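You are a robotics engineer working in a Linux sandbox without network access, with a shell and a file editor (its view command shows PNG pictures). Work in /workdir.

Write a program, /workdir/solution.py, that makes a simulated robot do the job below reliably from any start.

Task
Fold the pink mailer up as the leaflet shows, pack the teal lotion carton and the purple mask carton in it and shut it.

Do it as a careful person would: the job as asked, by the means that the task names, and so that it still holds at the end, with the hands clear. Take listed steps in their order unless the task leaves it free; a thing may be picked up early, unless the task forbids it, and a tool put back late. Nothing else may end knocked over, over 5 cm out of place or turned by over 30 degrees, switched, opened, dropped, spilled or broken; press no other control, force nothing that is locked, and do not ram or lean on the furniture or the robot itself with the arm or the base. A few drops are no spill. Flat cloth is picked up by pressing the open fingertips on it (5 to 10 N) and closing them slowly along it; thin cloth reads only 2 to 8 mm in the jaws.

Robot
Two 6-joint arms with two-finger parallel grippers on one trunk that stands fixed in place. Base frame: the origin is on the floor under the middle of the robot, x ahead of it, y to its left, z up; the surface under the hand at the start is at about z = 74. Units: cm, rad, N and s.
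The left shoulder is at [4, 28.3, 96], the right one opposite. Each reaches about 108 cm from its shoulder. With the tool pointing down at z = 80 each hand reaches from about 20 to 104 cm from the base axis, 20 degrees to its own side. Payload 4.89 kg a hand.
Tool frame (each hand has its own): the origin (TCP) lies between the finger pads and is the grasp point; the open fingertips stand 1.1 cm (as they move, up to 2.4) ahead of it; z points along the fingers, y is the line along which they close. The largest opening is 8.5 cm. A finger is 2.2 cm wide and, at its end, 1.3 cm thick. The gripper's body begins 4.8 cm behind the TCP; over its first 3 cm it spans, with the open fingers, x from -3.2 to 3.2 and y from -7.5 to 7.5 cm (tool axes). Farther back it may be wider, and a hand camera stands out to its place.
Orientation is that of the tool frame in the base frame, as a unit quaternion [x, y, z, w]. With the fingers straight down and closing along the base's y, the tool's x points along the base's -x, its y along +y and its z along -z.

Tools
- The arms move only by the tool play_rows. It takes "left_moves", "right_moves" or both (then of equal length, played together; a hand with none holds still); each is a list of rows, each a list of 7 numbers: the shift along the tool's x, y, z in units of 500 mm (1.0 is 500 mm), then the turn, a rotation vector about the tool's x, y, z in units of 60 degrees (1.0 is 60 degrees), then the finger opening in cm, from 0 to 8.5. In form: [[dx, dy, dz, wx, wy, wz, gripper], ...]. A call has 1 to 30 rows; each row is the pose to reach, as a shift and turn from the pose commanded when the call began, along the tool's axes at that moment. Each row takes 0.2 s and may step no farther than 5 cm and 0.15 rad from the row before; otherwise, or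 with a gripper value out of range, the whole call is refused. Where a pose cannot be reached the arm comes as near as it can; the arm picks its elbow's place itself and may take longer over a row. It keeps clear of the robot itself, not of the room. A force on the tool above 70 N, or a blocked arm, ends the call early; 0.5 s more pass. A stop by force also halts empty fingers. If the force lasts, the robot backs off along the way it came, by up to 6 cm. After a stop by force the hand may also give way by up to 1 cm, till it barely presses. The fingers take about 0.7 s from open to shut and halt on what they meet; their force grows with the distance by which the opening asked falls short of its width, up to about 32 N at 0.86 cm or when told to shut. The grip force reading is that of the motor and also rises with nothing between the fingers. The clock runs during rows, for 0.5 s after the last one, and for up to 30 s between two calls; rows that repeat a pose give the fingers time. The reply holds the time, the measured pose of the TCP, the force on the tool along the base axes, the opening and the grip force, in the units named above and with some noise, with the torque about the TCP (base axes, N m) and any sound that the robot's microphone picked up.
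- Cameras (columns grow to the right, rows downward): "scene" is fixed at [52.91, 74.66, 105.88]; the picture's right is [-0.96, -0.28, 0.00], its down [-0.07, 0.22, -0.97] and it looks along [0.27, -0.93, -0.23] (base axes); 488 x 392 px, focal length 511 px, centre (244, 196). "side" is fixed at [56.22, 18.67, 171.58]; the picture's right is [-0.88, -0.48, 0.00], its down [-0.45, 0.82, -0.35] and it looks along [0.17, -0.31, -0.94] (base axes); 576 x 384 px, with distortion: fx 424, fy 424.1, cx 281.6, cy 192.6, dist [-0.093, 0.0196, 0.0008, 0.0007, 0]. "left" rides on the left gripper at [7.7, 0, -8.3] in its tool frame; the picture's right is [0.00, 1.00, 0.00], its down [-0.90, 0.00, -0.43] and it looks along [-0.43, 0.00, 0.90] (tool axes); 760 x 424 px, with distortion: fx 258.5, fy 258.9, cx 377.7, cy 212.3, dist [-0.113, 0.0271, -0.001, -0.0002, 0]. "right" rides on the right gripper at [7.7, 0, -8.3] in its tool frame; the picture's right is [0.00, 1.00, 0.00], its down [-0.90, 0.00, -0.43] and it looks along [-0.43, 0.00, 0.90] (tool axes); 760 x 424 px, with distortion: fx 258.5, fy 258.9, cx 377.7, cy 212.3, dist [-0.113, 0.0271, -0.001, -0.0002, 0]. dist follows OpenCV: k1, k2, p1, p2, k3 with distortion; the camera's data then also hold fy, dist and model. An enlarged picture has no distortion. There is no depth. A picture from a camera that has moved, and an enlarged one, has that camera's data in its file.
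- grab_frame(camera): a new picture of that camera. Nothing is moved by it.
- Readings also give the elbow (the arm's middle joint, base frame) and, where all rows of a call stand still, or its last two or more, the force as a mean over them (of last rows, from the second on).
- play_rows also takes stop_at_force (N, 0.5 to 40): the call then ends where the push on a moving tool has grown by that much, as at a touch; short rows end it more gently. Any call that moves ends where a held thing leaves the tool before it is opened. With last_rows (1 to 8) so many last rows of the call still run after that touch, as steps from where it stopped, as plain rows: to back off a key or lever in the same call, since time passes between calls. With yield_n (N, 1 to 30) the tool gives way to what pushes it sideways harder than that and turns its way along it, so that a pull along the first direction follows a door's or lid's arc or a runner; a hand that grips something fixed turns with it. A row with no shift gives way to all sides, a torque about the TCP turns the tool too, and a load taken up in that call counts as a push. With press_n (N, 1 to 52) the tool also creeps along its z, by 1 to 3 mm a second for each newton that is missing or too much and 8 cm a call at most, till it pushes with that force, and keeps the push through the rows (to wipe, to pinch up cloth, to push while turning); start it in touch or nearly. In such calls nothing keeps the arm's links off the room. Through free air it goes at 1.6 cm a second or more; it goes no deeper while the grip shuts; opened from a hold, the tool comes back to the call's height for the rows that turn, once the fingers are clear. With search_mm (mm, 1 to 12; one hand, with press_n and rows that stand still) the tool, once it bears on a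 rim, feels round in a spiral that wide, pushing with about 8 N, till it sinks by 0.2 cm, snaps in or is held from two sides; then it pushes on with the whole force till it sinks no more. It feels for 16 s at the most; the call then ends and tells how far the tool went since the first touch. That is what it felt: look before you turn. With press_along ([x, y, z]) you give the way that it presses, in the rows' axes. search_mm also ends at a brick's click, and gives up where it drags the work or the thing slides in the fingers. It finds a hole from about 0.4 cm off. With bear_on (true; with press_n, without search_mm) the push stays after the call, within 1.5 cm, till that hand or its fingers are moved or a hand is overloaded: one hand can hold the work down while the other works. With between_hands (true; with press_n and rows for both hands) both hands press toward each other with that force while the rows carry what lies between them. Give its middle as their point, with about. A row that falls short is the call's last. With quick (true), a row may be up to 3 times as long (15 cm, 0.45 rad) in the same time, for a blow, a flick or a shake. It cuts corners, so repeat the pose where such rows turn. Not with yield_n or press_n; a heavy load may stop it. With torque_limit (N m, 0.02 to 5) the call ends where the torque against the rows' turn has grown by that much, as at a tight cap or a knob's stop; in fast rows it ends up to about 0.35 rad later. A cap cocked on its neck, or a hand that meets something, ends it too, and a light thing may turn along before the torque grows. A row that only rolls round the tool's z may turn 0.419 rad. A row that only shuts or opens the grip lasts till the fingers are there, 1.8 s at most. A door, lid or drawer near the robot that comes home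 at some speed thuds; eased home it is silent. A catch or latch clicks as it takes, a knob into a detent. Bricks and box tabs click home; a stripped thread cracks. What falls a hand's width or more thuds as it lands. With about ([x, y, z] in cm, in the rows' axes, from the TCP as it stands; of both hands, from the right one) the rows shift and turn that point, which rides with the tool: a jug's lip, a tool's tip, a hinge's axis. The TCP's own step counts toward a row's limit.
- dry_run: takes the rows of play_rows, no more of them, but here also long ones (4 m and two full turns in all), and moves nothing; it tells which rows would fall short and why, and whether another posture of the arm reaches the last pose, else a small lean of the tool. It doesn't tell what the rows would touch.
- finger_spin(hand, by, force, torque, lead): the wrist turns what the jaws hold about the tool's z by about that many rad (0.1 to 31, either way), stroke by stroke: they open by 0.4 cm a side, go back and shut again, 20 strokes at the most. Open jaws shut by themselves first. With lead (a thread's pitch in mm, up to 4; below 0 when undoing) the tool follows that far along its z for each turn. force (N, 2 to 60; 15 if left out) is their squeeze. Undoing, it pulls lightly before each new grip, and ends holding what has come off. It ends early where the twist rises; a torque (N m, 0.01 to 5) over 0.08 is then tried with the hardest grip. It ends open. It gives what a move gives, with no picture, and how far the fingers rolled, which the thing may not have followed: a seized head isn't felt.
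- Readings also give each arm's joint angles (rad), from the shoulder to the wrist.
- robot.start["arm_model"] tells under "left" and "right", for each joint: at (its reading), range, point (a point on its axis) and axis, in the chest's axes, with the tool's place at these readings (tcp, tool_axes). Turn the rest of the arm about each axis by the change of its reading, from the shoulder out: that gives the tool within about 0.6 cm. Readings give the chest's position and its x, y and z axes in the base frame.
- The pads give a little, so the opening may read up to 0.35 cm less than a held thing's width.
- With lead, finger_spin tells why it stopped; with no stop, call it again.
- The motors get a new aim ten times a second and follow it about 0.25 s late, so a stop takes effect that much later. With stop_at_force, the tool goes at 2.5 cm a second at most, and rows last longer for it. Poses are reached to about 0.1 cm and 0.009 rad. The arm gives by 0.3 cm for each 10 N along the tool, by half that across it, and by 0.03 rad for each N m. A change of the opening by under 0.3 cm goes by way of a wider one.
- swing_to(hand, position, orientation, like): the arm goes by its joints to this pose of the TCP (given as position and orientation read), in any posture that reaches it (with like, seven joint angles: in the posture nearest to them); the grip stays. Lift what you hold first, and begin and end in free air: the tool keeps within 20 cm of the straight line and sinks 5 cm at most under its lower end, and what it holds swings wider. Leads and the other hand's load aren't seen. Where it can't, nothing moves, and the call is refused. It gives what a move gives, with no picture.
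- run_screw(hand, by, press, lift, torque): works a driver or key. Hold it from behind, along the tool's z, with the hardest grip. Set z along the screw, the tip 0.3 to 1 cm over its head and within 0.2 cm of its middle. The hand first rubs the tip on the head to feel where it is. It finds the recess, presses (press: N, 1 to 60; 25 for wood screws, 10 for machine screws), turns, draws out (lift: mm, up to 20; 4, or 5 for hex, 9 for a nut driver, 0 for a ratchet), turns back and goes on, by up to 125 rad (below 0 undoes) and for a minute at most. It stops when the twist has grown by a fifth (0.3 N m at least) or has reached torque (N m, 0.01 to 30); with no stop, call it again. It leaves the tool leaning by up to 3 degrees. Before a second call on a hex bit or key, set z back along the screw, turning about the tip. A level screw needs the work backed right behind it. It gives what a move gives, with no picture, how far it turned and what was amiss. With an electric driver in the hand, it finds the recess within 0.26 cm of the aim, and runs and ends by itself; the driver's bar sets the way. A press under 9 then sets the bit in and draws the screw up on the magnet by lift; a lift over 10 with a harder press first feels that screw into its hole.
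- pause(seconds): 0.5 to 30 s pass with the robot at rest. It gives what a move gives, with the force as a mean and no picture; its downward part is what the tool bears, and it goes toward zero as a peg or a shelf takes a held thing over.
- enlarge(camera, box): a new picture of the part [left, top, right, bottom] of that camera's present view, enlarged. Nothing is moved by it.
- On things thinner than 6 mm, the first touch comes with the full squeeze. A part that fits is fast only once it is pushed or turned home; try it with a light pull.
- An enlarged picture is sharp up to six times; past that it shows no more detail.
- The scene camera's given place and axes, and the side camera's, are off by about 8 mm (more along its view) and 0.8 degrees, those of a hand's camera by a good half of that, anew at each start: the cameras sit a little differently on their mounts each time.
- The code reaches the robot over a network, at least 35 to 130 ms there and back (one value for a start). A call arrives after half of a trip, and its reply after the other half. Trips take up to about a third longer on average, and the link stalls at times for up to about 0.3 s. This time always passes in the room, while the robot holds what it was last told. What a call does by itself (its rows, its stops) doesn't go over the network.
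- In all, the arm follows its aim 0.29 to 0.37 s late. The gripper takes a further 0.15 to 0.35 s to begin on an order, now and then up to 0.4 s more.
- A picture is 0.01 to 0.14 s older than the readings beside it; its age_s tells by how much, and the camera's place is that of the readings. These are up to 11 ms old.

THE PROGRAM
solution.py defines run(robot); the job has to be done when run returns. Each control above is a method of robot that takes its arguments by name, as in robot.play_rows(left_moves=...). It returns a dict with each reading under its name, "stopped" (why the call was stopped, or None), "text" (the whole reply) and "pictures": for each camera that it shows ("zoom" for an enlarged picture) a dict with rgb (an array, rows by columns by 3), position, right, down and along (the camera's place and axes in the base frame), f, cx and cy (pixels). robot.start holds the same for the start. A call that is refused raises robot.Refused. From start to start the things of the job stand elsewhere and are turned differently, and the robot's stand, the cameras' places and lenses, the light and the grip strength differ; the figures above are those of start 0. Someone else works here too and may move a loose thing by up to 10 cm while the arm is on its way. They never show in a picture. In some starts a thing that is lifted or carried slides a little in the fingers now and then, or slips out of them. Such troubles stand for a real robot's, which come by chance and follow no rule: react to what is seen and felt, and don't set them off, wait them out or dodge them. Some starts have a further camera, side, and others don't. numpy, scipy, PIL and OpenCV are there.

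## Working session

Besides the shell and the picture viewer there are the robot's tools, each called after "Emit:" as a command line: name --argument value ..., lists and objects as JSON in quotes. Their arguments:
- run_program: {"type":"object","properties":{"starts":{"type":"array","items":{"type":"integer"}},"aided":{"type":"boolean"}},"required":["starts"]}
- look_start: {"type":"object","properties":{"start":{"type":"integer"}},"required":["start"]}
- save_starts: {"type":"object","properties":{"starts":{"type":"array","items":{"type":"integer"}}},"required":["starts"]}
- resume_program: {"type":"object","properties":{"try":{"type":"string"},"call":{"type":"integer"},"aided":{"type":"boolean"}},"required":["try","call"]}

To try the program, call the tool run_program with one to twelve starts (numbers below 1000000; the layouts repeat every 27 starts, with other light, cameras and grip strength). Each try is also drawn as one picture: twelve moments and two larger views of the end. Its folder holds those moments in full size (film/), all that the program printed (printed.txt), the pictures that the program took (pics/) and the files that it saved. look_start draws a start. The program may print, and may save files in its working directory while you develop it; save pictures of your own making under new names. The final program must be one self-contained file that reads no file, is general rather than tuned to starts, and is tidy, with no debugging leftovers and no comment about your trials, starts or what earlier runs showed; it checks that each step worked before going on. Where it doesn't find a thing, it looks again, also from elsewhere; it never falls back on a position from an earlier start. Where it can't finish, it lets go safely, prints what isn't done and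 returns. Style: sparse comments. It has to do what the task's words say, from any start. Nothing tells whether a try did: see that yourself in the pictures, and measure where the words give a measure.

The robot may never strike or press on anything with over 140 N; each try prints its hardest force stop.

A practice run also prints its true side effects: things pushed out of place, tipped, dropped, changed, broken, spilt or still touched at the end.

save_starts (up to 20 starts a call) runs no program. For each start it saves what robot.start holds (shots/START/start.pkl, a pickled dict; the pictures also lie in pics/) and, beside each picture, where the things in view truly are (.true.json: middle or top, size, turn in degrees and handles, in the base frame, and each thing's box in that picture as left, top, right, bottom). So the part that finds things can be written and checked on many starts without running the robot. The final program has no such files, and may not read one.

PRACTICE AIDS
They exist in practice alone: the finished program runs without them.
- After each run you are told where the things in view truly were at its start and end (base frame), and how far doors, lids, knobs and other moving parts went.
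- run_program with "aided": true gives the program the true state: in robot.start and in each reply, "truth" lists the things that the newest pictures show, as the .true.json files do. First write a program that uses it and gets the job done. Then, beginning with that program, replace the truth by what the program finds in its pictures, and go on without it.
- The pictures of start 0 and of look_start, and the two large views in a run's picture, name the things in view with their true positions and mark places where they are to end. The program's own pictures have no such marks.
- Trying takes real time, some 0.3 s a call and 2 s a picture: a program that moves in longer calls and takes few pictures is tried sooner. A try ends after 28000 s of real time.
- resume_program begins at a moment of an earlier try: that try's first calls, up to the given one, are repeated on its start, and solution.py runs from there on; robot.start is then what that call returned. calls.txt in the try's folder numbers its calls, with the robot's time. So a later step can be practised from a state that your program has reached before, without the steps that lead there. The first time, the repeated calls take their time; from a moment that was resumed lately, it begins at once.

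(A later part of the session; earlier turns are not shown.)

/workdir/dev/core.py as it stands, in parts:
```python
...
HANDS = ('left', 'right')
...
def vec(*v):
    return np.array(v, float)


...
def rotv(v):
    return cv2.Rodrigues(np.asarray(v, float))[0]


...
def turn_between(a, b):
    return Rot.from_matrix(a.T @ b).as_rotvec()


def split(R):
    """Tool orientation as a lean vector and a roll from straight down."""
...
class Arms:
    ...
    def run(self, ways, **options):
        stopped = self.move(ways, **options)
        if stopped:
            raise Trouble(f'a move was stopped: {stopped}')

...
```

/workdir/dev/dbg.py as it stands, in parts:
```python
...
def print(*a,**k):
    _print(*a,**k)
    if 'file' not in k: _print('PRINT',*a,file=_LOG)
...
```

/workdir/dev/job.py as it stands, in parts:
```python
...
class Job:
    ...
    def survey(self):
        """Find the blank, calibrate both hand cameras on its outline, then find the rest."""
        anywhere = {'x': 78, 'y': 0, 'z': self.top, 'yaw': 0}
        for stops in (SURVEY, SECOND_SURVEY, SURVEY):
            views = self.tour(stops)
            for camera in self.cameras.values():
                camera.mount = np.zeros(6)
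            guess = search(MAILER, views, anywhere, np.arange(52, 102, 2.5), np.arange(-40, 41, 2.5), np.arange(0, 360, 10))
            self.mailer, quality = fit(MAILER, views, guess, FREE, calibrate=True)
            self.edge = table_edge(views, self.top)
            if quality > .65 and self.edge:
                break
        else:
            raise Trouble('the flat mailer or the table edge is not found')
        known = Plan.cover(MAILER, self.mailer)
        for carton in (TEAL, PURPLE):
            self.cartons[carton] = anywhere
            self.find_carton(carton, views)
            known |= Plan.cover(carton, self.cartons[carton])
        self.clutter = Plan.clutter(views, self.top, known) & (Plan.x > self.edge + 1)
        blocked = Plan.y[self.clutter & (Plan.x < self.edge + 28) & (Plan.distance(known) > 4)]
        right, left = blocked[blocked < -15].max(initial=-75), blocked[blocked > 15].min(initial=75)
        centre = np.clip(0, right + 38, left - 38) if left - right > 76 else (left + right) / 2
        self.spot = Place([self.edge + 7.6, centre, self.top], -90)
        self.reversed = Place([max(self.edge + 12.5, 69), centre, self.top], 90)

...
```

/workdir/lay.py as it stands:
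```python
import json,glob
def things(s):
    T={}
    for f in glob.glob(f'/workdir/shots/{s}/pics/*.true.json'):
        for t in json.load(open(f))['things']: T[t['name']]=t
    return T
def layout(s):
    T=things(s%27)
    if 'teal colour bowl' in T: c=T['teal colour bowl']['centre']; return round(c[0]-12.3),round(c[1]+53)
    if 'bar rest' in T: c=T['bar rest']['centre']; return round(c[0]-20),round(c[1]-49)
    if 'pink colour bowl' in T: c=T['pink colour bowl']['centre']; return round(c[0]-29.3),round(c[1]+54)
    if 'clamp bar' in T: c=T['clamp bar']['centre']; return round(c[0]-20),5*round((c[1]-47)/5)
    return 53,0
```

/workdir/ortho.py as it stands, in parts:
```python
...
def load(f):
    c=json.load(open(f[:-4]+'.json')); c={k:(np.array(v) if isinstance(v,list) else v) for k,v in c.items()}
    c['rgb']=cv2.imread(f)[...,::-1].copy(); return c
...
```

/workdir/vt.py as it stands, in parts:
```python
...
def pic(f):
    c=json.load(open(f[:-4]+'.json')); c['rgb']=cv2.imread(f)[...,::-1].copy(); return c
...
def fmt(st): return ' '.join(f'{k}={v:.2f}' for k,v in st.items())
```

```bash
        if np.hypot(now['x'] - state['x'], now['y'] - state['y']) > 2 or abs(yaw - grasp[1]) > 15:
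            raise Trouble(f'the {carton.name} has moved')
        pose = (*self.grasp_pose(carton, now, yaw, lean)[:2], wide)
        arms.go(hand, shifted(pose, 3 * UP), step=2.5)
        arms.ease(hand, pose)
        if abs(arms.grip(hand, carton.width - 1) - carton.width) > .55:
            arms.grip(hand, wide)
            raise Trouble(f'the {carton.name} is not in the fingers')
        arms.shift(hand, 3.5 * UP, step=1.5, carrying=True)
        return hand, lean

    def work_zone(self):
        """Table cells over which the blank and the fingers will pass."""
        x, y = Plan.x - self.edge, Plan.y - self.spot.origin[1]
        zone = (np.abs(y) < 36) & (x < 12) | (np.hypot(x - 9.5, y) < 24.5)
        blank = place_of(self.mailer)
        for _ in range(8):
            way = self.plan_stroke(blank)[0]
            for blank in way:
                zone |= Plan.cover(MAILER, state_of(blank))
            if near(blank, self.reversed, 1, 2):
                break
        return zone

    def park(self, carton, zone):
        arms, state = self.arms, self.cartons[carton]
        room = np.minimum(Plan.distance(zone) - 1.5, Plan.distance(self.clutter) - 5.5)
        for other in set(self.cartons) - {carton}:
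            room = np.minimum(room, Plan.distance(Plan.cover(other, self.cartons[other])) - 4)
        spots = [{**state, 'x': self.edge + x, 'y': y, 'yaw': 0} for x in range(12, 27, 2) for y in range(-58, 59, 2)]
        spots.sort(key=lambda s: np.hypot(s['x'] - state['x'], s['y'] - state['y']) - 30 * min(room[Plan.cover(carton, s)].min(), 0))
        hand, lean = self.pick(carton, (carton.lean, 20, 30))
        spot = next((s for s in spots[:12] if arms.reaches(hand, self.grasp_pose(carton, s, 0, min(lean, carton.lean)))), spots[0])
        pose = (*self.grasp_pose(carton, spot, 0, lean)[:2], arms.aim[hand][2])
        arms.go(hand, shifted(pose, 3.5 * UP), shifted(pose, 1.5 * UP), step=2.5, carrying=True)
        arms.touch(hand, pose)
        self.cartons[carton] = spot
        arms.grip(hand, carton.width + 2)
        arms.shift(hand, 14 * UP)

    def clear_way(self):
        """Move aside each carton that is in the way or too far off to be taken for packing."""
        for carton in self.cartons:
            def clear():
                state = self.cartons[carton]
                return (Plan.distance(self.work_zone())[Plan.cover(carton, state)].min() > .5
                        and self.choose_grasp(carton, state, [carton.lean]))

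            def moved():
                self.locate()
                self.find_carton(carton, self.views)
                return clear()

            if not clear():
                self.persist(f'move the {carton.name} aside', lambda: self.park(carton, self.work_zone()), moved, 4)

    def put_in(self, carton):
        """The teal carton goes on the floor against the back wall, the purple one across it."""
        arms = self.arms
        hand, _ = self.pick(carton, [carton.lean])
        side, grip = -1 if hand == 'left' else 1, arms.aim[hand][2]
        y, z, lean, roll = (.4, .78, 10, 0) if carton is TEAL else (-.5, 4.1, 20, 90)

        def at(frame, x, y, z):
            return (*tip(frame.at(x, y, z), frame.tool(-90, lean, roll), carton.width)[:2], grip)

        frame = place_of(self.mailer).on(side)
        arms.go(hand, at(frame, 23, -1, 4.5), at(frame, 17, -1, 8.3), step=2.5, settle=2, carrying=True)
        self.see_mailer(self.look(HAND[-side]))
        frame = place_of(self.mailer).on(side)
        arms.go(hand, at(frame, 17, -1, 8.3), at(frame, 0, -1, 8.3), at(frame, 0, y, 7.8), step=2, carrying=True)
        arms.touch(hand, at(frame, 0, y, z), step=.6)
        if arms.pose(hand)[0][2] > at(frame, 0, y, z + .9)[0][2]:
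            raise Trouble(f'the {carton.name} does not go in')
        arms.grip(hand, carton.width + 1)
        arms.go(hand, backed(arms.aim[hand], 2), backed(arms.aim[hand], 12), step=2)

    def is_inside(self, carton, box):
        frame = box.on(-1 if box.origin[1] > 0 else 1)
        hand = HAND[frame.side]
        self.arms.go(hand, tip(frame.at(2, 1, 26), frame.tool(-90, 10)), settle=2)
        view, = self.look(hand)
        x, y = np.meshgrid(np.arange(-7.75, 8, .5), np.arange(-4.75, 5, .5))
        opening = box.origin + np.dstack([x, y, 0 * x + 6.2]) @ box.axes.T
        return sample(view.colours[carton.colour][0], view.project(opening)).sum() / 4 > 6

    def pack(self, carton):
        def packed():
            if self.is_inside(carton, self.locate()):
                return True
            self.find_carton(carton, self.views)

        self.see_carton(carton, self.views, 14)
        self.persist(f'pack the {carton.name}', lambda: self.put_in(carton), packed, 4)
        del self.cartons[carton]

    # Moving the mailer

    def plan_stroke(self, blank):
        """Largest part of the way to the edge that two fingertips pressed on the blank can slide it."""
        start, end, turn = blank.at(*MIDDLE), self.reversed.at(*MIDDLE), wrap(self.reversed.yaw - blank.yaw)
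        if np.linalg.norm(end - start) > 5 and abs(turn) > 15:
            turn = 0.
        best = None
        for part in np.linspace(1, .1, 10):
            if abs(turn * part) > 62:
                continue
            way = []
            for t in np.linspace(0, part, 9):
                yaw = blank.yaw + turn * t
                way.append(Place(start + (end - start) * t - rz(yaw) @ MIDDLE, yaw))
            tracks = [np.array([w.at(x, y, CARD) for w in way]) for x, y in PRESS_POINTS]
            tracks = [t for t in tracks if t[:, 0].min() > self.edge + 2.5 and t[:, 0].max() < self.edge + 30]
            for a in [t for t in tracks if all(within_reach(-1, p) for p in t)]:
                for b in [t for t in tracks if all(within_reach(1, p) for p in t)]:
                    span = np.linalg.norm(a[0] - b[0])
                    score = part * min(span, 34) ** 1.5 + .01 * span
                    if (a - b)[:, 1].min() > 15 and (best is None or score > best[0]):
                        best = score, way, (a, b), turn * part
        if best is None:
            raise Trouble('the blank is out of reach')
        return best[1:]

    def slide(self):
        arms = self.arms
        way, tracks, turn = self.plan_stroke(place_of(self.mailer))
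        ways = []
        for side, track in zip(HAND, tracks):
            rolls = np.linspace(-turn / 2, turn / 2, len(track)) * side
            ways.append([against(p, UP, self.spot.on(side).tool(-45, 24, r)) for p, r in zip(track, rolls)])
        arms.both(*([shifted(w[0], 9 * UP), shifted(w[0], 2.3 * UP)] for w in ways), settle=2)
        arms.both(*([arms.aim[h]] for h in HANDS), settle=9, press_n=7)
        self.confirm()
        slips = [arms.aim[h][0] - w[0][0] for h, w in zip(HANDS, ways)]
        arms.both(*([shifted(p, d) for p in w[1:]] for w, d in zip(ways, slips)), step=1, press_n=7)
        self.mailer.update(state_of(way[-1]))
        arms.both(*([shifted(arms.aim[h], rise * UP) for rise in (.8, 1.8, 10)] for h in HANDS))

    def bring_to_edge(self):
        def in_place():
            blank = self.locate()
            off = blank.origin - self.reversed.origin
            for carton in self.cartons:
                self.see_carton(carton, self.views, 12)
            return abs(wrap(blank.yaw - self.reversed.yaw)) < 6 and abs(off[0]) < 1.5 and abs(off[1]) < 2.5

        def stroke():
            self.clear_way()
            self.slide()

        if not in_place():
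            self.persist('slide the blank to the edge', stroke, in_place, 12)

    def carry(self):
        """Carry the mailer by its upright tuck flap to where its front wall overhangs the table."""
        arms, box, goal = self.arms, place_of(self.mailer), self.spot
        side = -1 if box.origin[1] > 0 else 1
        hand, turn = HAND[side], wrap(goal.yaw - box.yaw)
        if abs(turn) > 150 and turn * side > 0:
            turn -= 360 * side
        rolls = [wrap(box.yaw + k) for k in (0, 180)]
        R = rz(min(rolls, key=lambda r: max(abs(r), abs(r + turn)) - .3 * side * r)) @ DOWN
        flap = MAILER.point(self.mailer, 'flap', 0, 26.5)
        arms.go(hand, shifted(arms.aim[hand], 6 * UP), tip(flap + 6 * UP, R, OPEN), tip(flap + 1 * UP, R, OPEN))
        arms.ease(hand, tip(flap - 3.2 * UP, R, OPEN))
        self.pinch(hand)
        held = box.local(arms.aim[hand][0])
        way = [(Place(goal.origin, box.yaw + turn * t).at(*held) + 1.2 * UP, rz(turn * t) @ R, SHUT) for t in np.linspace(0, 1, 2 + int(abs(turn) / 16))]
        arms.go(hand, shifted(arms.aim[hand], 1.2 * UP), *way, shifted(way[-1], -1.2 * UP), step=1.6, turn=.1, settle=1, carrying=True)
        self.mailer.update(state_of(goal))
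        arms.grip(hand, OPEN)
        arms.shift(hand, 7 * UP)

    def put_in_place(self, depth=3.5, angle=9):
        def in_place():
            off = place_of(self.mailer).origin - self.spot.origin
            return abs(off[0]) < depth and abs(off[1]) < 3.5 and abs(wrap(self.mailer['yaw'] - self.spot.yaw)) < angle

        if not in_place():
            self.persist('carry the mailer into place', self.carry, lambda: self.locate() and in_place(), 4)
        return place_of(self.mailer)

    # Holding

    def pinch(self, hand):
        if not .1 < self.arms.grip(hand, SHUT) < .7:
            raise Trouble('the card is not between the fingers')

    def hold_front(self, side, slack=3., height=2.8, opening=4.5):
        """The hand opposite the working side pinches the front wall and presses the box down."""
        box = self.put_in_place()
        arms, frame, hand = self.arms, box.on(side), HAND[-side]
        pose = (*tip(frame.at(-2.7, -5.15, height), frame.tool(180, 30, -90), 4.5)[:2], opening)
        pose = swung(pose, box.at(0, -5.15, .12), box.dir(1, 0, 0), slack)
        lean = frame.dir(0, -6.1 * cos(min(self.mailer['front'] + slack, 90)), 0)
        arms.go(hand, shifted(backed(pose, 10), frame.dir(0, -1, 0)), shifted(backed(pose, 5), lean), step=2.5)
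        arms.ease(hand, shifted(backed(pose, 2), lean), pose)
        self.pinch(hand)
        arms.bear(hand, 14)
        return self.confirm(HAND[side]).on(side)

    def hold_top(self, side):
        """Two fingertips press on a side wall's outer edge, clear of the lid."""
        arms, frame, hand = self.arms, self.put_in_place().on(side), HAND[side]
        pose = tip(frame.at(9.45, -1.2, 6.2), frame.tool(0, 18, 90), 5)
        arms.go(hand, shifted(pose, frame.dir(4, 0, 8)), shifted(pose, .8 * UP), step=2.5, settle=1)
        arms.bear(hand, 20)
        return self.confirm(HAND[-side]).on(-side)

    def let_go(self, hand, opening=4.5):
        self.arms.grip(hand, opening)
        self.arms.go(hand, backed(self.arms.aim[hand], 9), step=2.5)

    # Folding

    def fold_wall(self, wall):
        """Lift the near wall where it overhangs the table and crease it well past upright."""
        arms, side = self.arms, -1 if self.mailer['y'] > 0 else 1
        pusher, holder = HAND[side], HAND[-side]
        length, x, low, overlap, turn = (21.45, -4.5, 56, 2.4, 180) if wall == 'back' else (6.05, -6.3, 35, 1.8, 0)
        frame = Place(place_of(self.mailer).origin, self.mailer['yaw'] - turn, side)
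        hold = against(frame.at(-13.4, 2.3, CARD), UP, frame.tool(180, 56, 90))
        arms.go(holder, shifted(hold, 10 * UP), shifted(hold, 1 * UP), settle=1)
        arms.bear(holder, 22)
        frame = Place(self.confirm(pusher).origin, self.mailer['yaw'] - turn, side)

        def push(angle, radius):
            normal = frame.dir(0, -sin(angle), -cos(angle))
            point = frame.at(x, -5.15 - radius * cos(angle), .12 + radius * sin(angle)) + normal * .12
            return against(point, normal, frame.tool(-90, np.interp(angle, [35, 80, 95, 150], [35, low, low, 35])))

        far = length - overlap + .9
        under = shifted(push(0, far), -(1.45 * overlap + 1.2) * UP)
        before = shifted(under, frame.dir(0, -3.5, 0))
        arms.go(pusher, shifted(before, 14 * UP), before, settle=1)
        arms.ease(pusher, under)
        arms.go(pusher, *[push(a, far) for a in (0, 15, 30, 45, 60, 75, 85)], *[push(a, 4.4) for a in range(90, 140, 8)], step=1.4)
        arms.go(pusher, push(165, 4.4), step=.4)
        arms.wait(10)
        arms.go(pusher, *[push(a, 4.4) for a in np.linspace(165, 70, 6)], backed(push(70, 4.4), 6), step=1.2)
        arms.go(holder, shifted(arms.aim[holder], .8 * UP), shifted(arms.aim[holder], 2 * UP), backed(arms.aim[holder], 12))

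    def raise_wall(self, wall):
        def fold():
            if wall == 'front':
                self.put_in_place(.7, 4)
            elif not self.mailer.get(wall):
                self.bring_to_edge()
            self.fold_wall(wall)

        def upright():
            ears = {f'{h} {wall} ear': -12 for h in HANDS}
            self.locate(*[{wall: a, **ears} for a in (88, 70, 45)], {wall: 0, **dict.fromkeys(ears, 0)})
            return self.mailer[wall] > 80

        self.persist(f'fold the {wall} wall up', fold, upright)

    def fold_ears(self, frame):
        arms, hand = self.arms, HAND[frame.side]

        def push(end, angle, radius=3.2):
            normal = frame.dir(sin(angle), end * cos(angle), 0)
            point = frame.at(8.49 + radius * cos(angle), end * (5.3 - radius * sin(angle)), 2.7) + normal * .12
            if end < 0:
                return against(point, normal, frame.tool(-20, 12))
            toward, lean, roll = (np.interp(angle, [-40, 20, 60, 100, 140], v) for v in
                                  ([0, 0, -30, -60, -70], [42, 40, 28, 20, 20], [90, 90, 60, 25, 0]))
            return against(point, normal, frame.tool(toward, lean, roll))

        start = shifted(push(1, -30), frame.dir(0, 2, 0))
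        outside = shifted(start, frame.dir(6, 0, 2))
        arms.go(hand, shifted(outside, frame.dir(3, -6, 6)), outside, start, step=2.5)
        arms.go(hand, *[push(1, a) for a in np.linspace(-30, 152, 13)], step=.8)
        arms.wait(5)
        arms.go(hand, *[push(1, a) for a in (140, 120, 100, 80)], shifted(push(1, 75), frame.dir(2, 0, 0)), step=1.2)
        start = shifted(push(-1, -30), frame.dir(0, -2, 0))
        arms.go(hand, shifted(arms.aim[hand], frame.dir(0, -2, 7)), shifted(start, 7 * UP), start, step=2.5)
        arms.go(hand, *[push(-1, a) for a in np.linspace(-30, 152, 13)], step=.8)
        arms.wait(5)
        out = shifted(push(-1, 75), frame.dir(1.5, 0, 0))
        arms.go(hand, *[push(-1, a) for a in (140, 120, 100, 80)], out, shifted(out, frame.dir(2, 0, 7)), step=1.5)

    def turn_ears_in(self, side):
        def fold():
            self.fold_ears(self.hold_front(side))
            self.let_go(HAND[-side])

        def folded():
            self.locate(*[on_side(side, {'front ear': a, 'back ear': b}) for a in (85, 20) for b in (85, 20)])
            return min(self.mailer[f'{HAND[side]} {wall} ear'] for wall in ('front', 'back')) > 60

        self.persist(f'fold the {HAND[side]} ears in', fold, folded)

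    def right_back_wall(self, frame):
        """Push the lid from behind until the back wall stands upright."""
        arms, hand = self.arms, HAND[frame.side]

        def push(angle):
            normal = frame.dir(0, sin(angle), -cos(angle))
            return against(frame.at(10.8, 5.15 + 11 * cos(angle), 11 * sin(angle)) + normal * .12, normal, frame.tool(0, 50, 90))

        outside = frame.dir(5, 0, 2)
        arms.go(hand, shifted(push(58), outside), push(58), *[push(a) for a in (70, 80, 90, 96)], step=2.5, settle=1)
        arms.go(hand, push(80), shifted(push(80), outside), step=2.5)

    def roll_side(self, frame):
        """Raise the side wall, roll its inner wall over and press the tab into its slot."""
        arms, hand, holder = self.arms, HAND[frame.side], HAND[-frame.side]

        def lead(x, z, lean, grip):
            """Pose with the tip of the finger nearer the box at (x, z)."""
            R = rotv(np.cross(UP, frame.dir(1, 0, 0)) * np.radians(lean)) @ frame.tool(-90, 10)
            return tip(frame.at(x, -.6, z) + frame.dir(cos(lean), 0, -sin(lean)) * (grip / 2 + .375), R, grip)

        def raising(angle):
            lean, grip = np.interp(angle, [20, 90], [45, 28]), np.interp(angle, [45, 90], [0, 5.5])
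            return lead(8.82 + 10.2 * cos(angle) + .5 * sin(angle), .12 + 10.2 * sin(angle) - .3 * cos(angle), lean, grip)

        def tucking(angle):
            lean, first = np.interp(angle, [0, 90, 135, 170], [28, 22, 12, 0]), min(angle, 90)
            gap = .12 + .375 * abs(cos(angle + lean))
            x = 8.82 - .68 * sin(first) - 4.1 * sin(angle) + gap * cos(angle)
            z = 6.22 + .68 * cos(first) + 4.1 * cos(angle) + gap * sin(angle)
            return lead(x, z + np.interp(angle, [150, 180], [.2, 1.]), lean, 5.5 if angle < 70 else min(5.5, (9.05 - x) / cos(lean) - .375))

        level = (*arms.pose(holder), SHUT)
        pivot = frame.at(-8.9 if self.mailer.get(holder + ' outer') else -21.5, 0, 0)
        tilt = np.degrees(5.6 / np.linalg.norm(frame.at(21.6, 0, 0) - pivot))
        half, full = (swung(level, pivot, np.cross(frame.dir(1, 0, 0), UP), a) for a in (tilt / 2, tilt))
        under = lead(19.4, 2.5, 45, SHUT)
        outside = shifted(under, frame.dir(5.5, 0, 0))
        arms.go(hand, shifted(outside, 8 * UP), outside)
        arms.go(holder, half, full, step=.6, settle=1)
        arms.go(hand, under, step=1.5)
        arms.go(holder, half, level, step=.6)
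        arms.bear(holder, 16)
        arms.go(hand, *[raising(a) for a in range(20, 91, 10)], step=1.2)
        arms.clicked = False
        for part in ((15, 30, 45), (60, 75, 90), (105, 120, 135), (145, 155), (165, 172), (180,)):
            arms.go(hand, *[tucking(a) for a in part], step=.5, settle=2)
        arms.grip(hand, .4)
        arms.shift(hand, -1.5 * UP, step=.3, settle=2)
        arms.grip(hand, 3)
        arms.shift(hand, 8 * UP, step=2)

    def lock_side(self, side):
        def roll():
            frame = self.hold_front(side)
            if not self.mailer.get(HAND[-side] + ' outer'):
                self.right_back_wall(frame)
            self.roll_side(frame)
            self.let_go(HAND[-side])

        def locked():
            others = [(0, 0, 0), (40, 0, 0), (50, 40, 40), (75, 50, 50)]
            self.locate(on_side(side, ROLLED), *[on_side(side, dict(zip(ROLLED, angles))) for angles in others])
            return self.mailer[HAND[side] + ' inner'] == ROLLED['inner']

        self.persist(f'lock the {HAND[side]} side wall', roll, locked)

    def fold_wing(self, frame):
        arms, hand = self.arms, HAND[frame.side]

        def push(angle, radius=4.3):
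            normal = frame.dir(sin(angle), cos(angle), 0)
            point = frame.at(7.7 + radius * cos(angle), np.interp(angle, [100, 170], [4.8, 5.6]) - radius * sin(angle), 11.6) + normal * .12
            toward, lean, roll = (np.interp(angle, [0, 20, 60, 100, 150], v) for v in
                                  ([0, 0, -25, -60, -85], [50, 46, 34, 26, 28], [90, 90, 60, 25, 0]))
            return against(point, normal, frame.tool(toward, lean, roll))

        start = shifted(push(0), frame.dir(0, 2.6, 0))
        outside = shifted(start, frame.dir(5, 0, 2))
        arms.go(hand, shifted(outside, frame.dir(3, -4, 4)), outside, start, step=2.5)
        for part in np.linspace(0, 180, 18).reshape(6, 3):
            arms.go(hand, *[push(a) for a in part], step=.8)
        arms.wait(4)
        out = shifted(push(85), frame.dir(2, 0, 0))
        arms.go(hand, *[push(a) for a in (160, 140, 120, 100, 85)], out, shifted(out, frame.dir(4, -3, 5)), step=1.2)

    def turn_wing_in(self, side):
        name = HAND[side] + ' wing'

        def fold():
            self.fold_wing(self.hold_front(side, -1.5, 3.9, 2.8))
            self.let_go(HAND[-side], 2.5)

        self.persist(f'fold the {name} in', fold, lambda: self.locate(*[{name: a} for a in (96, 60, 25, 0)]) and self.mailer[name] > 84)

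    def fold_flap(self, frame):
        arms, hand = self.arms, HAND[frame.side]
        pinch = tip(frame.at(1.5, 5.2, 18.4), frame.tool(0, 0, 90), 7)
        arms.go(hand, shifted(pinch, frame.dir(8, -4, 8)), shifted(pinch, 6 * UP), pinch, step=2.5, settle=1)
        self.pinch(hand)
        way = [swung(arms.aim[hand], frame.at(0, 5.2, 16.2), frame.on(1).dir(1, 0, 0), a) for a in np.linspace(0, 96, 13)]
        arms.go(hand, *way, turn=.1)
        arms.wait(8)
        arms.go(hand, *way[:6:-1], turn=.1)
        self.let_go(hand, 5)

    def shut_lid(self, frame):
        arms, hand = self.arms, HAND[frame.side]

        def jaws(lid, flap=None, lean=0.):
            """One fingertip on the lid behind the flap's crease, the other on the flap or wide open."""
            crease = vec(5.3 - 9.96 * sin(lid), 6.22 + 9.96 * cos(lid))
            back, grip = crease + vec(2.4 * sin(lid) + .12 * cos(lid), .12 * sin(lid) - 2.4 * cos(lid)), OPEN
            if flap is not None:
                a = lid + flap
                span = back - crease - vec(.12 * cos(a) - 3.4 * sin(a), .12 * sin(a) + 3.4 * cos(a))
                lean, grip = np.degrees(np.arctan2(span[1], span[0])), np.linalg.norm(span)
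            return tip(frame.at(0, *(back - grip / 2 * vec(cos(lean), sin(lean)))), frame.tool(-90, lean, 90), grip)

        start = jaws(-10, lean=-10)
        arms.go(hand, shifted(arms.aim[hand], 6 * UP), shifted(start, 9 * UP), start, step=2.5)
        arms.go(hand, *[jaws(a, lean=-12) for a in range(0, 51, 10)], step=.8)
        for part in ((45, 60, 75), (90, 100, 110)):
            arms.go(hand, *[jaws(50, a) for a in part], step=.5, turn=.07, settle=1)
        arms.go(hand, jaws(55, 110), jaws(60, 110), jaws(65, 108), step=.5, turn=.07, settle=1)
        arms.go(hand, jaws(66, lean=20), *[jaws(a, lean=10) for a in (72, 80, 86, 91)], step=.5, turn=.07)
        arms.wait(10)
        arms.go(hand, shifted(arms.aim[hand], 2 * UP), shifted(arms.aim[hand], 10 * UP), step=1)

    def close(self):
        def shut():
            side = 1 if self.mailer['y'] > 0 else -1
            frame = self.hold_top(side)
            self.fold_flap(frame)
            self.shut_lid(frame)
            self.arms.go(HAND[side], shifted(self.arms.aim[HAND[side]], UP), shifted(self.arms.aim[HAND[side]], 8 * UP), step=1)

        def is_shut():
            self.locate(*[{'lid': a, 'flap': b} for a, b in ((90, 88), (75, 80), (50, 55), (25, 55), (0, 55), (0, 0))])
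            return self.mailer['lid'] > 84

        self.persist('shut the lid', shut, is_shut)

    def steps(self):
        yield 'find the things', self.survey
        for wall in ('back', 'front'):
            yield f'fold the {wall} wall up', lambda: self.raise_wall(wall)
        for side in (1, -1):
            yield f'fold the {HAND[side]} ears in', lambda: self.turn_ears_in(side)
        for side in (-1, 1):
            yield f'lock the {HAND[side]} side wall', lambda: self.lock_side(side)
        for carton in (TEAL, PURPLE):
            yield f'pack the {carton.name}', lambda: self.pack(carton)
        for side in (1, -1):
            yield f'fold the {HAND[side]} wing in', lambda: self.turn_wing_in(side)
        yield 'shut the lid', self.close


def run(robot):
    job = Job(robot)
    steps = job.steps()
    for what, step in steps:
        try:
            step()
        except (Trouble, robot.Refused) as trouble:
            print(f'Stopped: {trouble}. Not done: ' + ', '.join([what] + [later for later, _ in steps]) + '.')
            job.retreat()
            return
    print('The mailer is folded, packed and shut.')
E
cat > dev/dbg.py <<'E'


# ---- debug layer
import sys as _sys, pickle as _pickle, time as _time
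np.set_printoptions(precision=2, suppress=True, linewidth=170)
_LOG=open('log.txt','w',buffering=1); _T={}; _CALLS=[0]
_SH={'front wall':'F','back wall':'B','lid':'L','tuck flap':'T','right front ear':'rfe','left front ear':'lfe','right back ear':'rbe','left back ear':'lbe','right outer wall':'ro','left outer wall':'lo','right wall top':'rt','left wall top':'lt','right inner wall':'ri','left inner wall':'li','left lid wing':'lw','right lid wing':'rw'}
_ME={'front':'F','back':'B','lid':'L','flap':'T','right front ear':'rfe','left front ear':'lfe','right back ear':'rbe','left back ear':'lbe','right outer':'ro','left outer':'lo','right top':'rt','left top':'lt','right inner':'ri','left inner':'li','left wing':'lw','right wing':'rw'}
def _log(*a): print(*a,file=_LOG)
def _truth(r):
    t=r.get('truth') or []
    if isinstance(t,dict): t=t.get('things',t)
    return {x['name'].replace('pink mailer ',''):x for x in t}
def _tstr(T):
    m=T.get('pink mailer')
    return (f"{m['centre']} {m['yaw']:.0f} t{m['tilt']:.0f} " if m else '')+' '.join(f"{s}={T[k]['now']:.0f}" for k,s in _SH.items() if k in T and abs(T[k]['now'])>.9)
def _cstr(T): return ' '.join(f"{k[:4]}{v['centre']}{v['yaw']:.0f}t{v['tilt']:.0f}" for k,v in T.items() if 'carton' in k)
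def _where():
    f=_sys._getframe(2)
    while f and not isinstance(f.f_locals.get('self'),Job): f=f.f_back
    return f'{f.f_code.co_name}:{f.f_lineno}' if f else '?'
class _Spy:
    def __init__(s,r): s._r=r; s.start=r.start; s.Refused=r.Refused
    def __getattr__(s,n):
        def call(**k):
            _CALLS[0]+=1; r=getattr(s._r,n)(**k); T=_truth(r)
            if n=='grab_frame': _T.update(T)
            elif n=='dry_run': _log(f'#{_CALLS[0]} dry',_where(),*k,r['text'][:110].replace('\n',' '))
            elif n!='enlarge':
                w=_where(); f=' '.join(f"{h[0]}F{np.round(r.get(h+'_mean force',r[h+'_ft_force']),0)}g{r[h+'_opening']:.2f}" for h in HANDS)
                z=' '.join(f"{h[0]}{np.round(r[h+'_position'],1)}" for h in HANDS if h+'_moves' in k)
                _log(f"#{_CALLS[0]} t{r['time']:.0f} {w} {z} {f} | {_tstr(T)}",_cstr(T) if w[:3] in('pic','par','put') else '',r.get('heard') or '',('STOP '+r['stopped'][:90]) if r['stopped'] else '',*[x[:60] for x in r if 'reach' in x])
            return r
        return call
_fit=fit; _Q=[]
def fit(shape,views,guess,spread,*a,**k):
    st,q=_fit(shape,views,guess,spread,*a,**k); _Q.append(round(q,2)); return st,q
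def _mstr(m): return f"[{m['x']:.2f} {m['y']:.2f}] {wrap(m['yaw']):.1f} "+' '.join(f"{s}={m[k]:.0f}" for k,s in _ME.items() if abs(m.get(k,0))>.9)
def _wrap(name,after):
    old=getattr(Job,name)
    def new(self,*a,**k):
        _Q.clear(); t=_time.time(); r=old(self,*a,**k); after(self,r,a,_time.time()-t); return r
    setattr(Job,name,new)
def _m(self,r,a,dt):
    _log(f'  SEE {r} n{len(a[0])} q{_Q} {dt:.1f}s',_mstr(self.mailer),'\n   TRUE',_tstr(_T))
def _c(self,r,a,dt):
    c=self.cartons[a[0]]; t=_T.get(a[0].name,{})
    _log(f"  SEE {a[0].colour} {r} q{_Q} [{c['x']:.2f} {c['y']:.2f}] {c['yaw']:.1f} TRUE",t.get('centre'),t.get('yaw'))
_wrap('see_mailer',_m); _wrap('see_carton',_c)
_wrap('survey',lambda s,r,a,dt:_log('  SURVEY',_Q,_mstr(s.mailer),'edge',round(s.edge,2),'centre',s.spot.origin[1],*[c.mount for c in s.cameras.values()]))
_print=print
def print(*a,**k):
    _print(*a,**k)
    if 'file' not in k: _print('PRINT',*a,file=_LOG)
def _save(job,k):
    d={n:v for n,v in job.__dict__.items() if n in('top','mailer','edge','clutter')}
    d['cams']={h:(c.mount,c.white) for h,c in job.cameras.items()}; d['cartons']={c.colour:v for c,v in job.cartons.items()}
    d['spot']=job.spot and (job.spot.origin,job.reversed.origin); _pickle.dump(d,open(f'job{k}.pkl','wb'))
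_run=run
def run(robot):
    steps=Job.steps
    def some(job):
        if RESUME:
            d=_pickle.loads(RESUME); cams=d.pop('cams'); job.__dict__.update(d)
            for h,(m,w) in cams.items(): job.cameras[h].mount,job.cameras[h].white=m,w
            job.cartons={c:d['cartons'][c.colour] for c in (TEAL,PURPLE) if c.colour in d['cartons']}
            job.spot,job.reversed=Place(d['spot'][0],-90),Place(d['spot'][1],90); job.locate()
        for k,(what,step) in enumerate(steps(job)):
            if FIRST<=k<=LAST:
                _save(job,k); _log(f'=== step {k} {what} after call {_CALLS[0]}'); yield what,step
        _save(job,LAST+1)
    Job.steps=some
    _run(_Spy(robot))
E
cat > mk.sh <<'E'
#!/bin/bash
# mk.sh FIRST LAST [job.pkl] -> debug build ; mk.sh final
cd /workdir
if [ "$1" = final ]; then cat dev/core.py dev/see.py dev/job.py > solution.py; else
cat dev/core.py dev/see.py dev/job.py dev/dbg.py > solution.py
python3 - "$@" >> solution.py <<'P'
import sys,zlib
a=sys.argv; print(f'FIRST,LAST={a[1]},{a[2]}')
print('import zlib; RESUME=zlib.decompress(%r)'%zlib.compress(open(a[3],'rb').read()) if len(a)>3 else 'RESUME=None')
P
fi
python3 -m py_compile solution.py
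E
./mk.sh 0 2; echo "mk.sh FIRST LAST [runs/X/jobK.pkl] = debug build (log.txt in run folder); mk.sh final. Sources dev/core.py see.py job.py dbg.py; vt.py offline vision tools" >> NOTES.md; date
```

```text
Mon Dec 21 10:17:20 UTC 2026
```

Emit:
run_program --starts '[17]' --aided true

```text
start 17: the program crashed; ended at 3 s after 1 calls; force stops 0; side effects: none; picture: runs/033_start17/film.png
truly, at the start (base frame, cm): pink mailer middle [79.0, 14.4, 74.3], turned -81.0 degrees; teal lotion carton middle [70.0, 39.8, 74.9], turned -93.0 degrees; pink mailer inside top [79.4, 14.5, 74.4], turned -81.0 degrees; purple mask carton middle [67.3, -12.7, 74.9], turned -46.0 degrees; pink mailer left inner wall middle [76.1, 32.8, 74.3], turned to -0.0 degrees (shut 90.0, open 0.0); pink mailer left front ear middle [69.4, 23.8, 74.2], turned to -0.0 degrees (shut 90.0, open 0.0); pink mailer left wall top middle [76.6, 29.5, 74.3], turned to -0.1 degrees (shut 90.0, open 0.0); clamp bar middle [78.0, 59.8, 75.4], turned 0.0 degrees; pink mailer right front ear middle [72.6, 2.5, 74.2], turned to 0.1 degrees (shut 90.0, open 0.0); pink mailer left outer wall middle [77.1, 26.2, 74.3], turned to -0.4 degrees (shut 90.0, open 0.0); clamp bar middle [78.0, 64.0, 75.4], turned 0.0 degrees; bar rest middle [78.0, 64.0, 74.5], turned 0.0 degrees; clamp bar middle [78.0, 68.2, 75.4], turned 0.0 degrees; pink mailer front wall middle [70.9, 13.1, 74.2], turned to 0.0 degrees (shut 90.0, open 0.0); pink mailer right inner wall middle [81.8, -4.0, 74.2], turned to -0.0 degrees (shut 90.0, open 0.0); pink mailer right wall top middle [81.3, -0.7, 74.2], turned to -0.0 degrees (shut 90.0, open 0.0)
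truly, at the end (base frame, cm): pink mailer middle [79.0, 14.4, 74.3], turned -81.0 degrees; teal lotion carton middle [70.0, 39.8, 74.9], turned -93.0 degrees; pink mailer inside top [79.4, 14.5, 74.4], turned -81.0 degrees; purple mask carton middle [67.3, -12.7, 74.9], turned -46.0 degrees; pink mailer left front ear middle [69.4, 23.8, 74.3], turned to -0.0 degrees (shut 90.0, open 0.0); teal colour bowl middle [70.3, -38.0, 76.6], turned 20.0 degrees; pink mailer front wall middle [70.9, 13.1, 74.2], turned to 0.0 degrees (shut 90.0, open 0.0); pink mailer left outer wall middle [77.1, 26.2, 74.3], turned to -0.4 degrees (shut 90.0, open 0.0); pink mailer left wall top middle [76.6, 29.5, 74.3], turned to -0.1 degrees (shut 90.0, open 0.0); pink mailer left inner wall middle [76.1, 32.8, 74.3], turned to -0.0 degrees (shut 90.0, open 0.0)
truly, parts that move: pink mailer left inner wall turns from 90 (shut) to 0 (open) degrees: -0 at the start, -0 to -0 on the way, -0 at the end; pink mailer left front ear turns from 90 (shut) to 0 (open) degrees: -0 at the start, -0 to -0 on the way, -0 at the end; pink mailer left wall top turns from 90 (shut) to 0 (open) degrees: -0.1 at the start, -0.1 to -0.1 on the way, -0.1 at the end; pink mailer right front ear turns from 90 (shut) to 0 (open) degrees: 0.1 at the start, 0.1 to 0.1 on the way, 0.1 at the end; pink mailer left outer wall turns from 90 (shut) to 0 (open) degrees: -0.4 at the start, -0.4 to -0.4 on the way, -0.4 at the end; pink mailer front wall turns from 90 (shut) to 0 (open) degrees: 0 at the start, 0 to 0 on the way, 0 at the end; pink mailer right inner wall turns from 90 (shut) to 0 (open) degrees: -0 at the start, -0 to -0 on the way, -0 at the end; pink mailer right wall top turns from 90 (shut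) to 0 (open) degrees: -0 at the start, -0 to -0 on the way, -0 at the end
Traceback (most recent call last):
  File "solution.py", line 1242, in run
    _run(_Spy(robot))
    ~~~~^^^^^^^^^^^^^
  File "solution.py", line 1164, in run
    step()
    ~~~~^^
  File "solution.py", line 1211, in new
    _Q.clear(); t=_time.time(); r=old(self,*a,**k); after(self,r,a,_time.time()-t); return r
                                  ~~~^^^^^^^^^^^^^
  File "solution.py", line 573, in survey
    views = self.tour(stops)
  File "solution.py", line 565, in tour
    self.arms.both(*([tip(floor.on(side).at(*point), floor.on(side).tool(*lean))] for side in HAND), step=4.5, settle=2)
    ~~~~~~~~~~~~~~^^^^^^^^^^^^^^^^^^^^^^^^^^^^^^^^^^^^^^^^^^^^^^^^^^^^^^^^^^^^^^^^^^^^^^^^^^^^^^^^^^^^^^^^^^^^^^^^^^^^^^
  File "solution.py", line 185, in both
    self.run({'left': left, 'right': right}, **options)
    ~~~~~~~~^^^^^^^^^^^^^^^^^^^^^^^^^^^^^^^^^^^^^^^^^^^
  File "solution.py", line 177, in run
    stopped = self.move(ways, **options)
  File "solution.py", line 160, in move
    stopped, played = reply['stopped'], min(30, len(r))
                                                    ^
UnboundLocalError: cannot access local variable 'r' where it is not associated with a value
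```

```bash
cd /workdir; python3 - <<'E'
s=open('dev/core.py').read()
s=s.replace("stopped, played = reply['stopped'], min(30, len(r))","stopped, played = reply['stopped'], max(map(len, moves.values()))")
open('dev/core.py','w').write(s)
E
cat > mock.py <<'E'
"""Kinematic stand-in for the robot: catches Python errors and over-long rows, lists the parking plans."""
import sys,pickle,glob
exec(open('/workdir/vt.py').read()); exec(open('/workdir/dev/job.py').read())
class Mock:
    class Refused(Exception): pass
    def __init__(s,n):
        s.start=pickle.load(open(f'/workdir/shots/{n}/start.pkl','rb')); s.r={k:v for k,v in s.start.items() if k not in('pictures',)}; s.r['stopped']=None; s.t=0
        s.p={h:(vec(*s.r[h+'_position']),Rot.from_quat(s.r[h+'_orientation']).as_matrix()) for h in HANDS}
        s.files=sorted(glob.glob(f'/workdir/runs/031_start{n}/pics/*.png'))[-6:]; s.k=0
    def play_rows(s,**k):
        for h in HANDS:
            if h+'_moves' not in k: continue
            p0,R0=p,R=s.p[h]; assert 1<=len(k[h+'_moves'])<=30
            for row in k[h+'_moves']:
                q,Q=p0+R0@vec(*row[:3])*50,R0@rotv(vec(*row[3:6])*np.pi/3)
                assert np.linalg.norm(q-p)<5 and np.linalg.norm(turn_between(R,Q))<.15; p,R=q,Q
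                assert abs(split(R)[2])<2.5,np.degrees(split(R))
            s.p[h]=p,R; g=row[6]
            s.r.update({h+'_position':list(p),h+'_orientation':list(Rot.from_matrix(R).as_quat()),h+'_opening':{0:.3,4:5,2.4:3.4}.get(round(g,2),g)})
        s.t+=.6+.2*len(k.get('left_moves') or k['right_moves']); return dict(s.r)
    def pause(s,seconds): s.t+=seconds; return dict(s.r)
    def dry_run(s,**k): return {'text':'every row is in reach'}
    def grab_frame(s,camera):
        s.k+=1; return {'pictures':{camera:pic(s.files[(s.k-1)%6])}}
if __name__=='__main__':
    sv=Job.survey
    def survey(j):
        sv(j); print('edge',j.edge,j.spot.origin)
        Job.see_mailer=lambda j,v,o=({},),r=0: j.mailer.update(o[0]) or True
        Job.see_carton=lambda *a: True; Job.look=lambda j,*h:[None]; Job.is_inside=lambda *a:True
    Job.survey=survey; pk=Job.park
    def park(j,c,z): a=fmt(j.cartons[c]); pk(j,c,z); print('park',c.colour,a,'->',fmt(j.cartons[c]))
    Job.park=park; sl=Job.slide
    def slide(j): sl(j); print('slide',fmt(j.mailer))
    Job.slide=slide
    m=Mock(int(sys.argv[1])); t=time.time(); run(m); print(m.t,time.time()-t)
E
python3 mock.py 17; python3 mock.py 23
```

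```text
edge 58.10923475393121 [65.71  4.   74.  ]
park teal x=70.14 y=39.92 z=74.00 yaw=86.36 -> x=70.11 y=44.00 z=74.00 yaw=0.00
park purple x=67.28 y=-12.86 z=74.00 yaw=132.85 -> x=78.11 y=-24.00 z=74.00 yaw=0.00
slide x=65.12 y=5.53 z=74.00 yaw=278.72
slide x=66.29 y=1.65 z=74.00 yaw=330.11
slide x=68.96 y=0.65 z=74.00 yaw=378.06
slide x=70.76 y=3.07 z=74.00 yaw=435.61
slide x=70.61 y=4.00 z=74.00 yaw=450.00
The mailer is folded, packed and shut.
614.5999999999997 22.703234672546387
edge 53.28833373960254 [60.89  0.   74.  ]
park purple x=67.88 y=-4.39 z=74.00 yaw=51.64 -> x=77.29 y=-26.00 z=74.00 yaw=0.00
slide x=61.50 y=3.35 z=74.00 yaw=221.82
slide x=65.35 y=4.42 z=74.00 yaw=169.09
slide x=67.97 y=2.87 z=74.00 yaw=129.55
slide x=69.00 y=0.00 z=74.00 yaw=90.00
The mailer is folded, packed and shut.
588.0000000000001 18.503895044326782
```

```bash
cd /workdir; sed -i 's/np.clip(0, right + 38, left - 38) if left - right > 76/np.clip(0, right + 41, left - 41) if left - right > 82/' dev/job.py; ./mk.sh 0 2
```

```text
(no output)
```

Emit:
run_program --starts '[17]' --aided true

```text
start 17: the program ran to its end; ended at 940 s after 601 calls; force stops 0; side effects: none; picture: runs/034_start17/film.png
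truly, at the start (base frame, cm): pink mailer middle [79.0, 14.4, 74.3], turned -81.0 degrees; teal lotion carton middle [70.0, 39.8, 74.9], turned -93.0 degrees; pink mailer inside top [79.4, 14.5, 74.4], turned -81.0 degrees; purple mask carton middle [67.3, -12.7, 74.9], turned -46.0 degrees; pink mailer left inner wall middle [76.1, 32.8, 74.3], turned to -0.0 degrees (shut 90.0, open 0.0); pink mailer left front ear middle [69.4, 23.8, 74.2], turned to -0.0 degrees (shut 90.0, open 0.0); pink mailer left wall top middle [76.6, 29.5, 74.3], turned to -0.1 degrees (shut 90.0, open 0.0); clamp bar middle [78.0, 59.8, 75.4], turned 0.0 degrees; pink mailer right front ear middle [72.6, 2.5, 74.2], turned to 0.1 degrees (shut 90.0, open 0.0); pink mailer left outer wall middle [77.1, 26.2, 74.3], turned to -0.4 degrees (shut 90.0, open 0.0); clamp bar middle [78.0, 64.0, 75.4], turned 0.0 degrees; bar rest middle [78.0, 64.0, 74.5], turned 0.0 degrees; clamp bar middle [78.0, 68.2, 75.4], turned 0.0 degrees; pink mailer front wall middle [70.9, 13.1, 74.2], turned to 0.0 degrees (shut 90.0, open 0.0); pink mailer right inner wall middle [81.8, -4.0, 74.2], turned to -0.0 degrees (shut 90.0, open 0.0); pink mailer right wall top middle [81.3, -0.7, 74.2], turned to -0.0 degrees (shut 90.0, open 0.0)
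truly, at the end (base frame, cm): pink mailer middle [66.8, 31.5, 74.3], turned -40.0 degrees; teal lotion carton middle [64.8, 56.8, 74.9], turned -168.0 degrees; pink mailer inside top [67.1, 31.8, 74.5], turned -40.0 degrees; purple mask carton middle [77.7, -20.1, 74.9], turned -1.0 degrees; pink mailer left outer wall middle [57.7, 39.2, 74.3], turned to -0.4 degrees (shut 90.0, open 0.0); pink mailer left front ear middle [53.4, 32.3, 74.3], turned to 0.2 degrees (shut 90.0, open 0.0); pink mailer left wall top middle [55.1, 41.4, 74.3], turned to 0.2 degrees (shut 90.0, open 0.0); pink mailer left inner wall middle [52.6, 43.5, 74.3], turned to 0.4 degrees (shut 90.0, open 0.0); pink mailer left back ear middle [63.8, 44.6, 74.5], turned to 0.2 degrees (shut 90.0, open 0.0); pink mailer front wall middle [61.6, 25.3, 74.2], turned to 0.4 degrees (shut 90.0, open 0.0); pink mailer back wall middle [72.1, 37.8, 74.4], turned to -0.4 degrees (shut 90.0, open 0.0); teal colour bowl middle [70.3, -38.0, 76.6], turned 20.0 degrees; pink mailer left lid wing middle [69.7, 50.3, 74.4], turned to 0.3 degrees (shut 90.0, open 0.0); pink mailer right front ear middle [69.9, 18.4, 74.2], turned to 0.3 degrees (shut 90.0, open 0.0); pink mailer lid middle [77.3, 44.0, 74.4], turned to -1.2 degrees (shut 90.0, open 0.0); pink mailer right outer wall middle [75.9, 23.9, 74.3], turned to -0.2 degrees (shut 90.0, open 0.0)
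truly, parts that move: pink mailer left inner wall turns from 90 (shut) to 0 (open) degrees: -0 at the start, -0 to 0.9 on the way, 0.4 at the end; pink mailer left front ear turns from 90 (shut) to 0 (open) degrees: -0 at the start, -0 to 0.4 on the way, 0.2 at the end; pink mailer left wall top turns from 90 (shut) to 0 (open) degrees: -0.1 at the start, -0.1 to 0.5 on the way, 0.2 at the end; pink mailer right front ear turns from 90 (shut) to 0 (open) degrees: 0.1 at the start, -1 to 0.5 on the way, 0.3 at the end; pink mailer left outer wall turns from 90 (shut) to 0 (open) degrees: -0.4 at the start, -1.6 to 0.3 on the way, -0.4 at the end; pink mailer front wall turns from 90 (shut) to 0 (open) degrees: 0 at the start, -0.1 to 1 on the way, 0.4 at the end; pink mailer right inner wall turns from 90 (shut) to 0 (open) degrees: -0 at the start, -0 to 1.1 on the way, 0.7 at the end; pink mailer right wall top turns from 90 (shut) to 0 (open) degrees: -0 at the start, -0.3 to 0.7 on the way, 0.3 at the end
move the purple mask carton aside: the right hand met something unexpected
slide the blank to the edge: the mailer has moved
slide the blank to the edge: the mailer has moved
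slide the blank to the edge: the mailer has moved
slide the blank to the edge: the mailer has moved
slide the blank to the edge: the mailer has moved
fold the back wall up: could not slide the blank to the edge
slide the blank to the edge: the mailer has moved
move the teal lotion carton aside: the left hand met something unexpected
fold the back wall up: could not slide the blank to the edge
slide the blank to the edge: the mailer has moved
slide the blank to the edge: the mailer has moved
slide the blank to the edge: the mailer has moved
slide the blank to the edge: the mailer has moved
slide the blank to the edge: the mailer has moved
slide the blank to the edge: the mailer has moved
slide the blank to the edge: the mailer has moved
fold the back wall up: the mailer is not found in the shape expected
Stopped: the mailer is not found in the shape expected. Not done: fold the back wall up, fold the front wall up.
```

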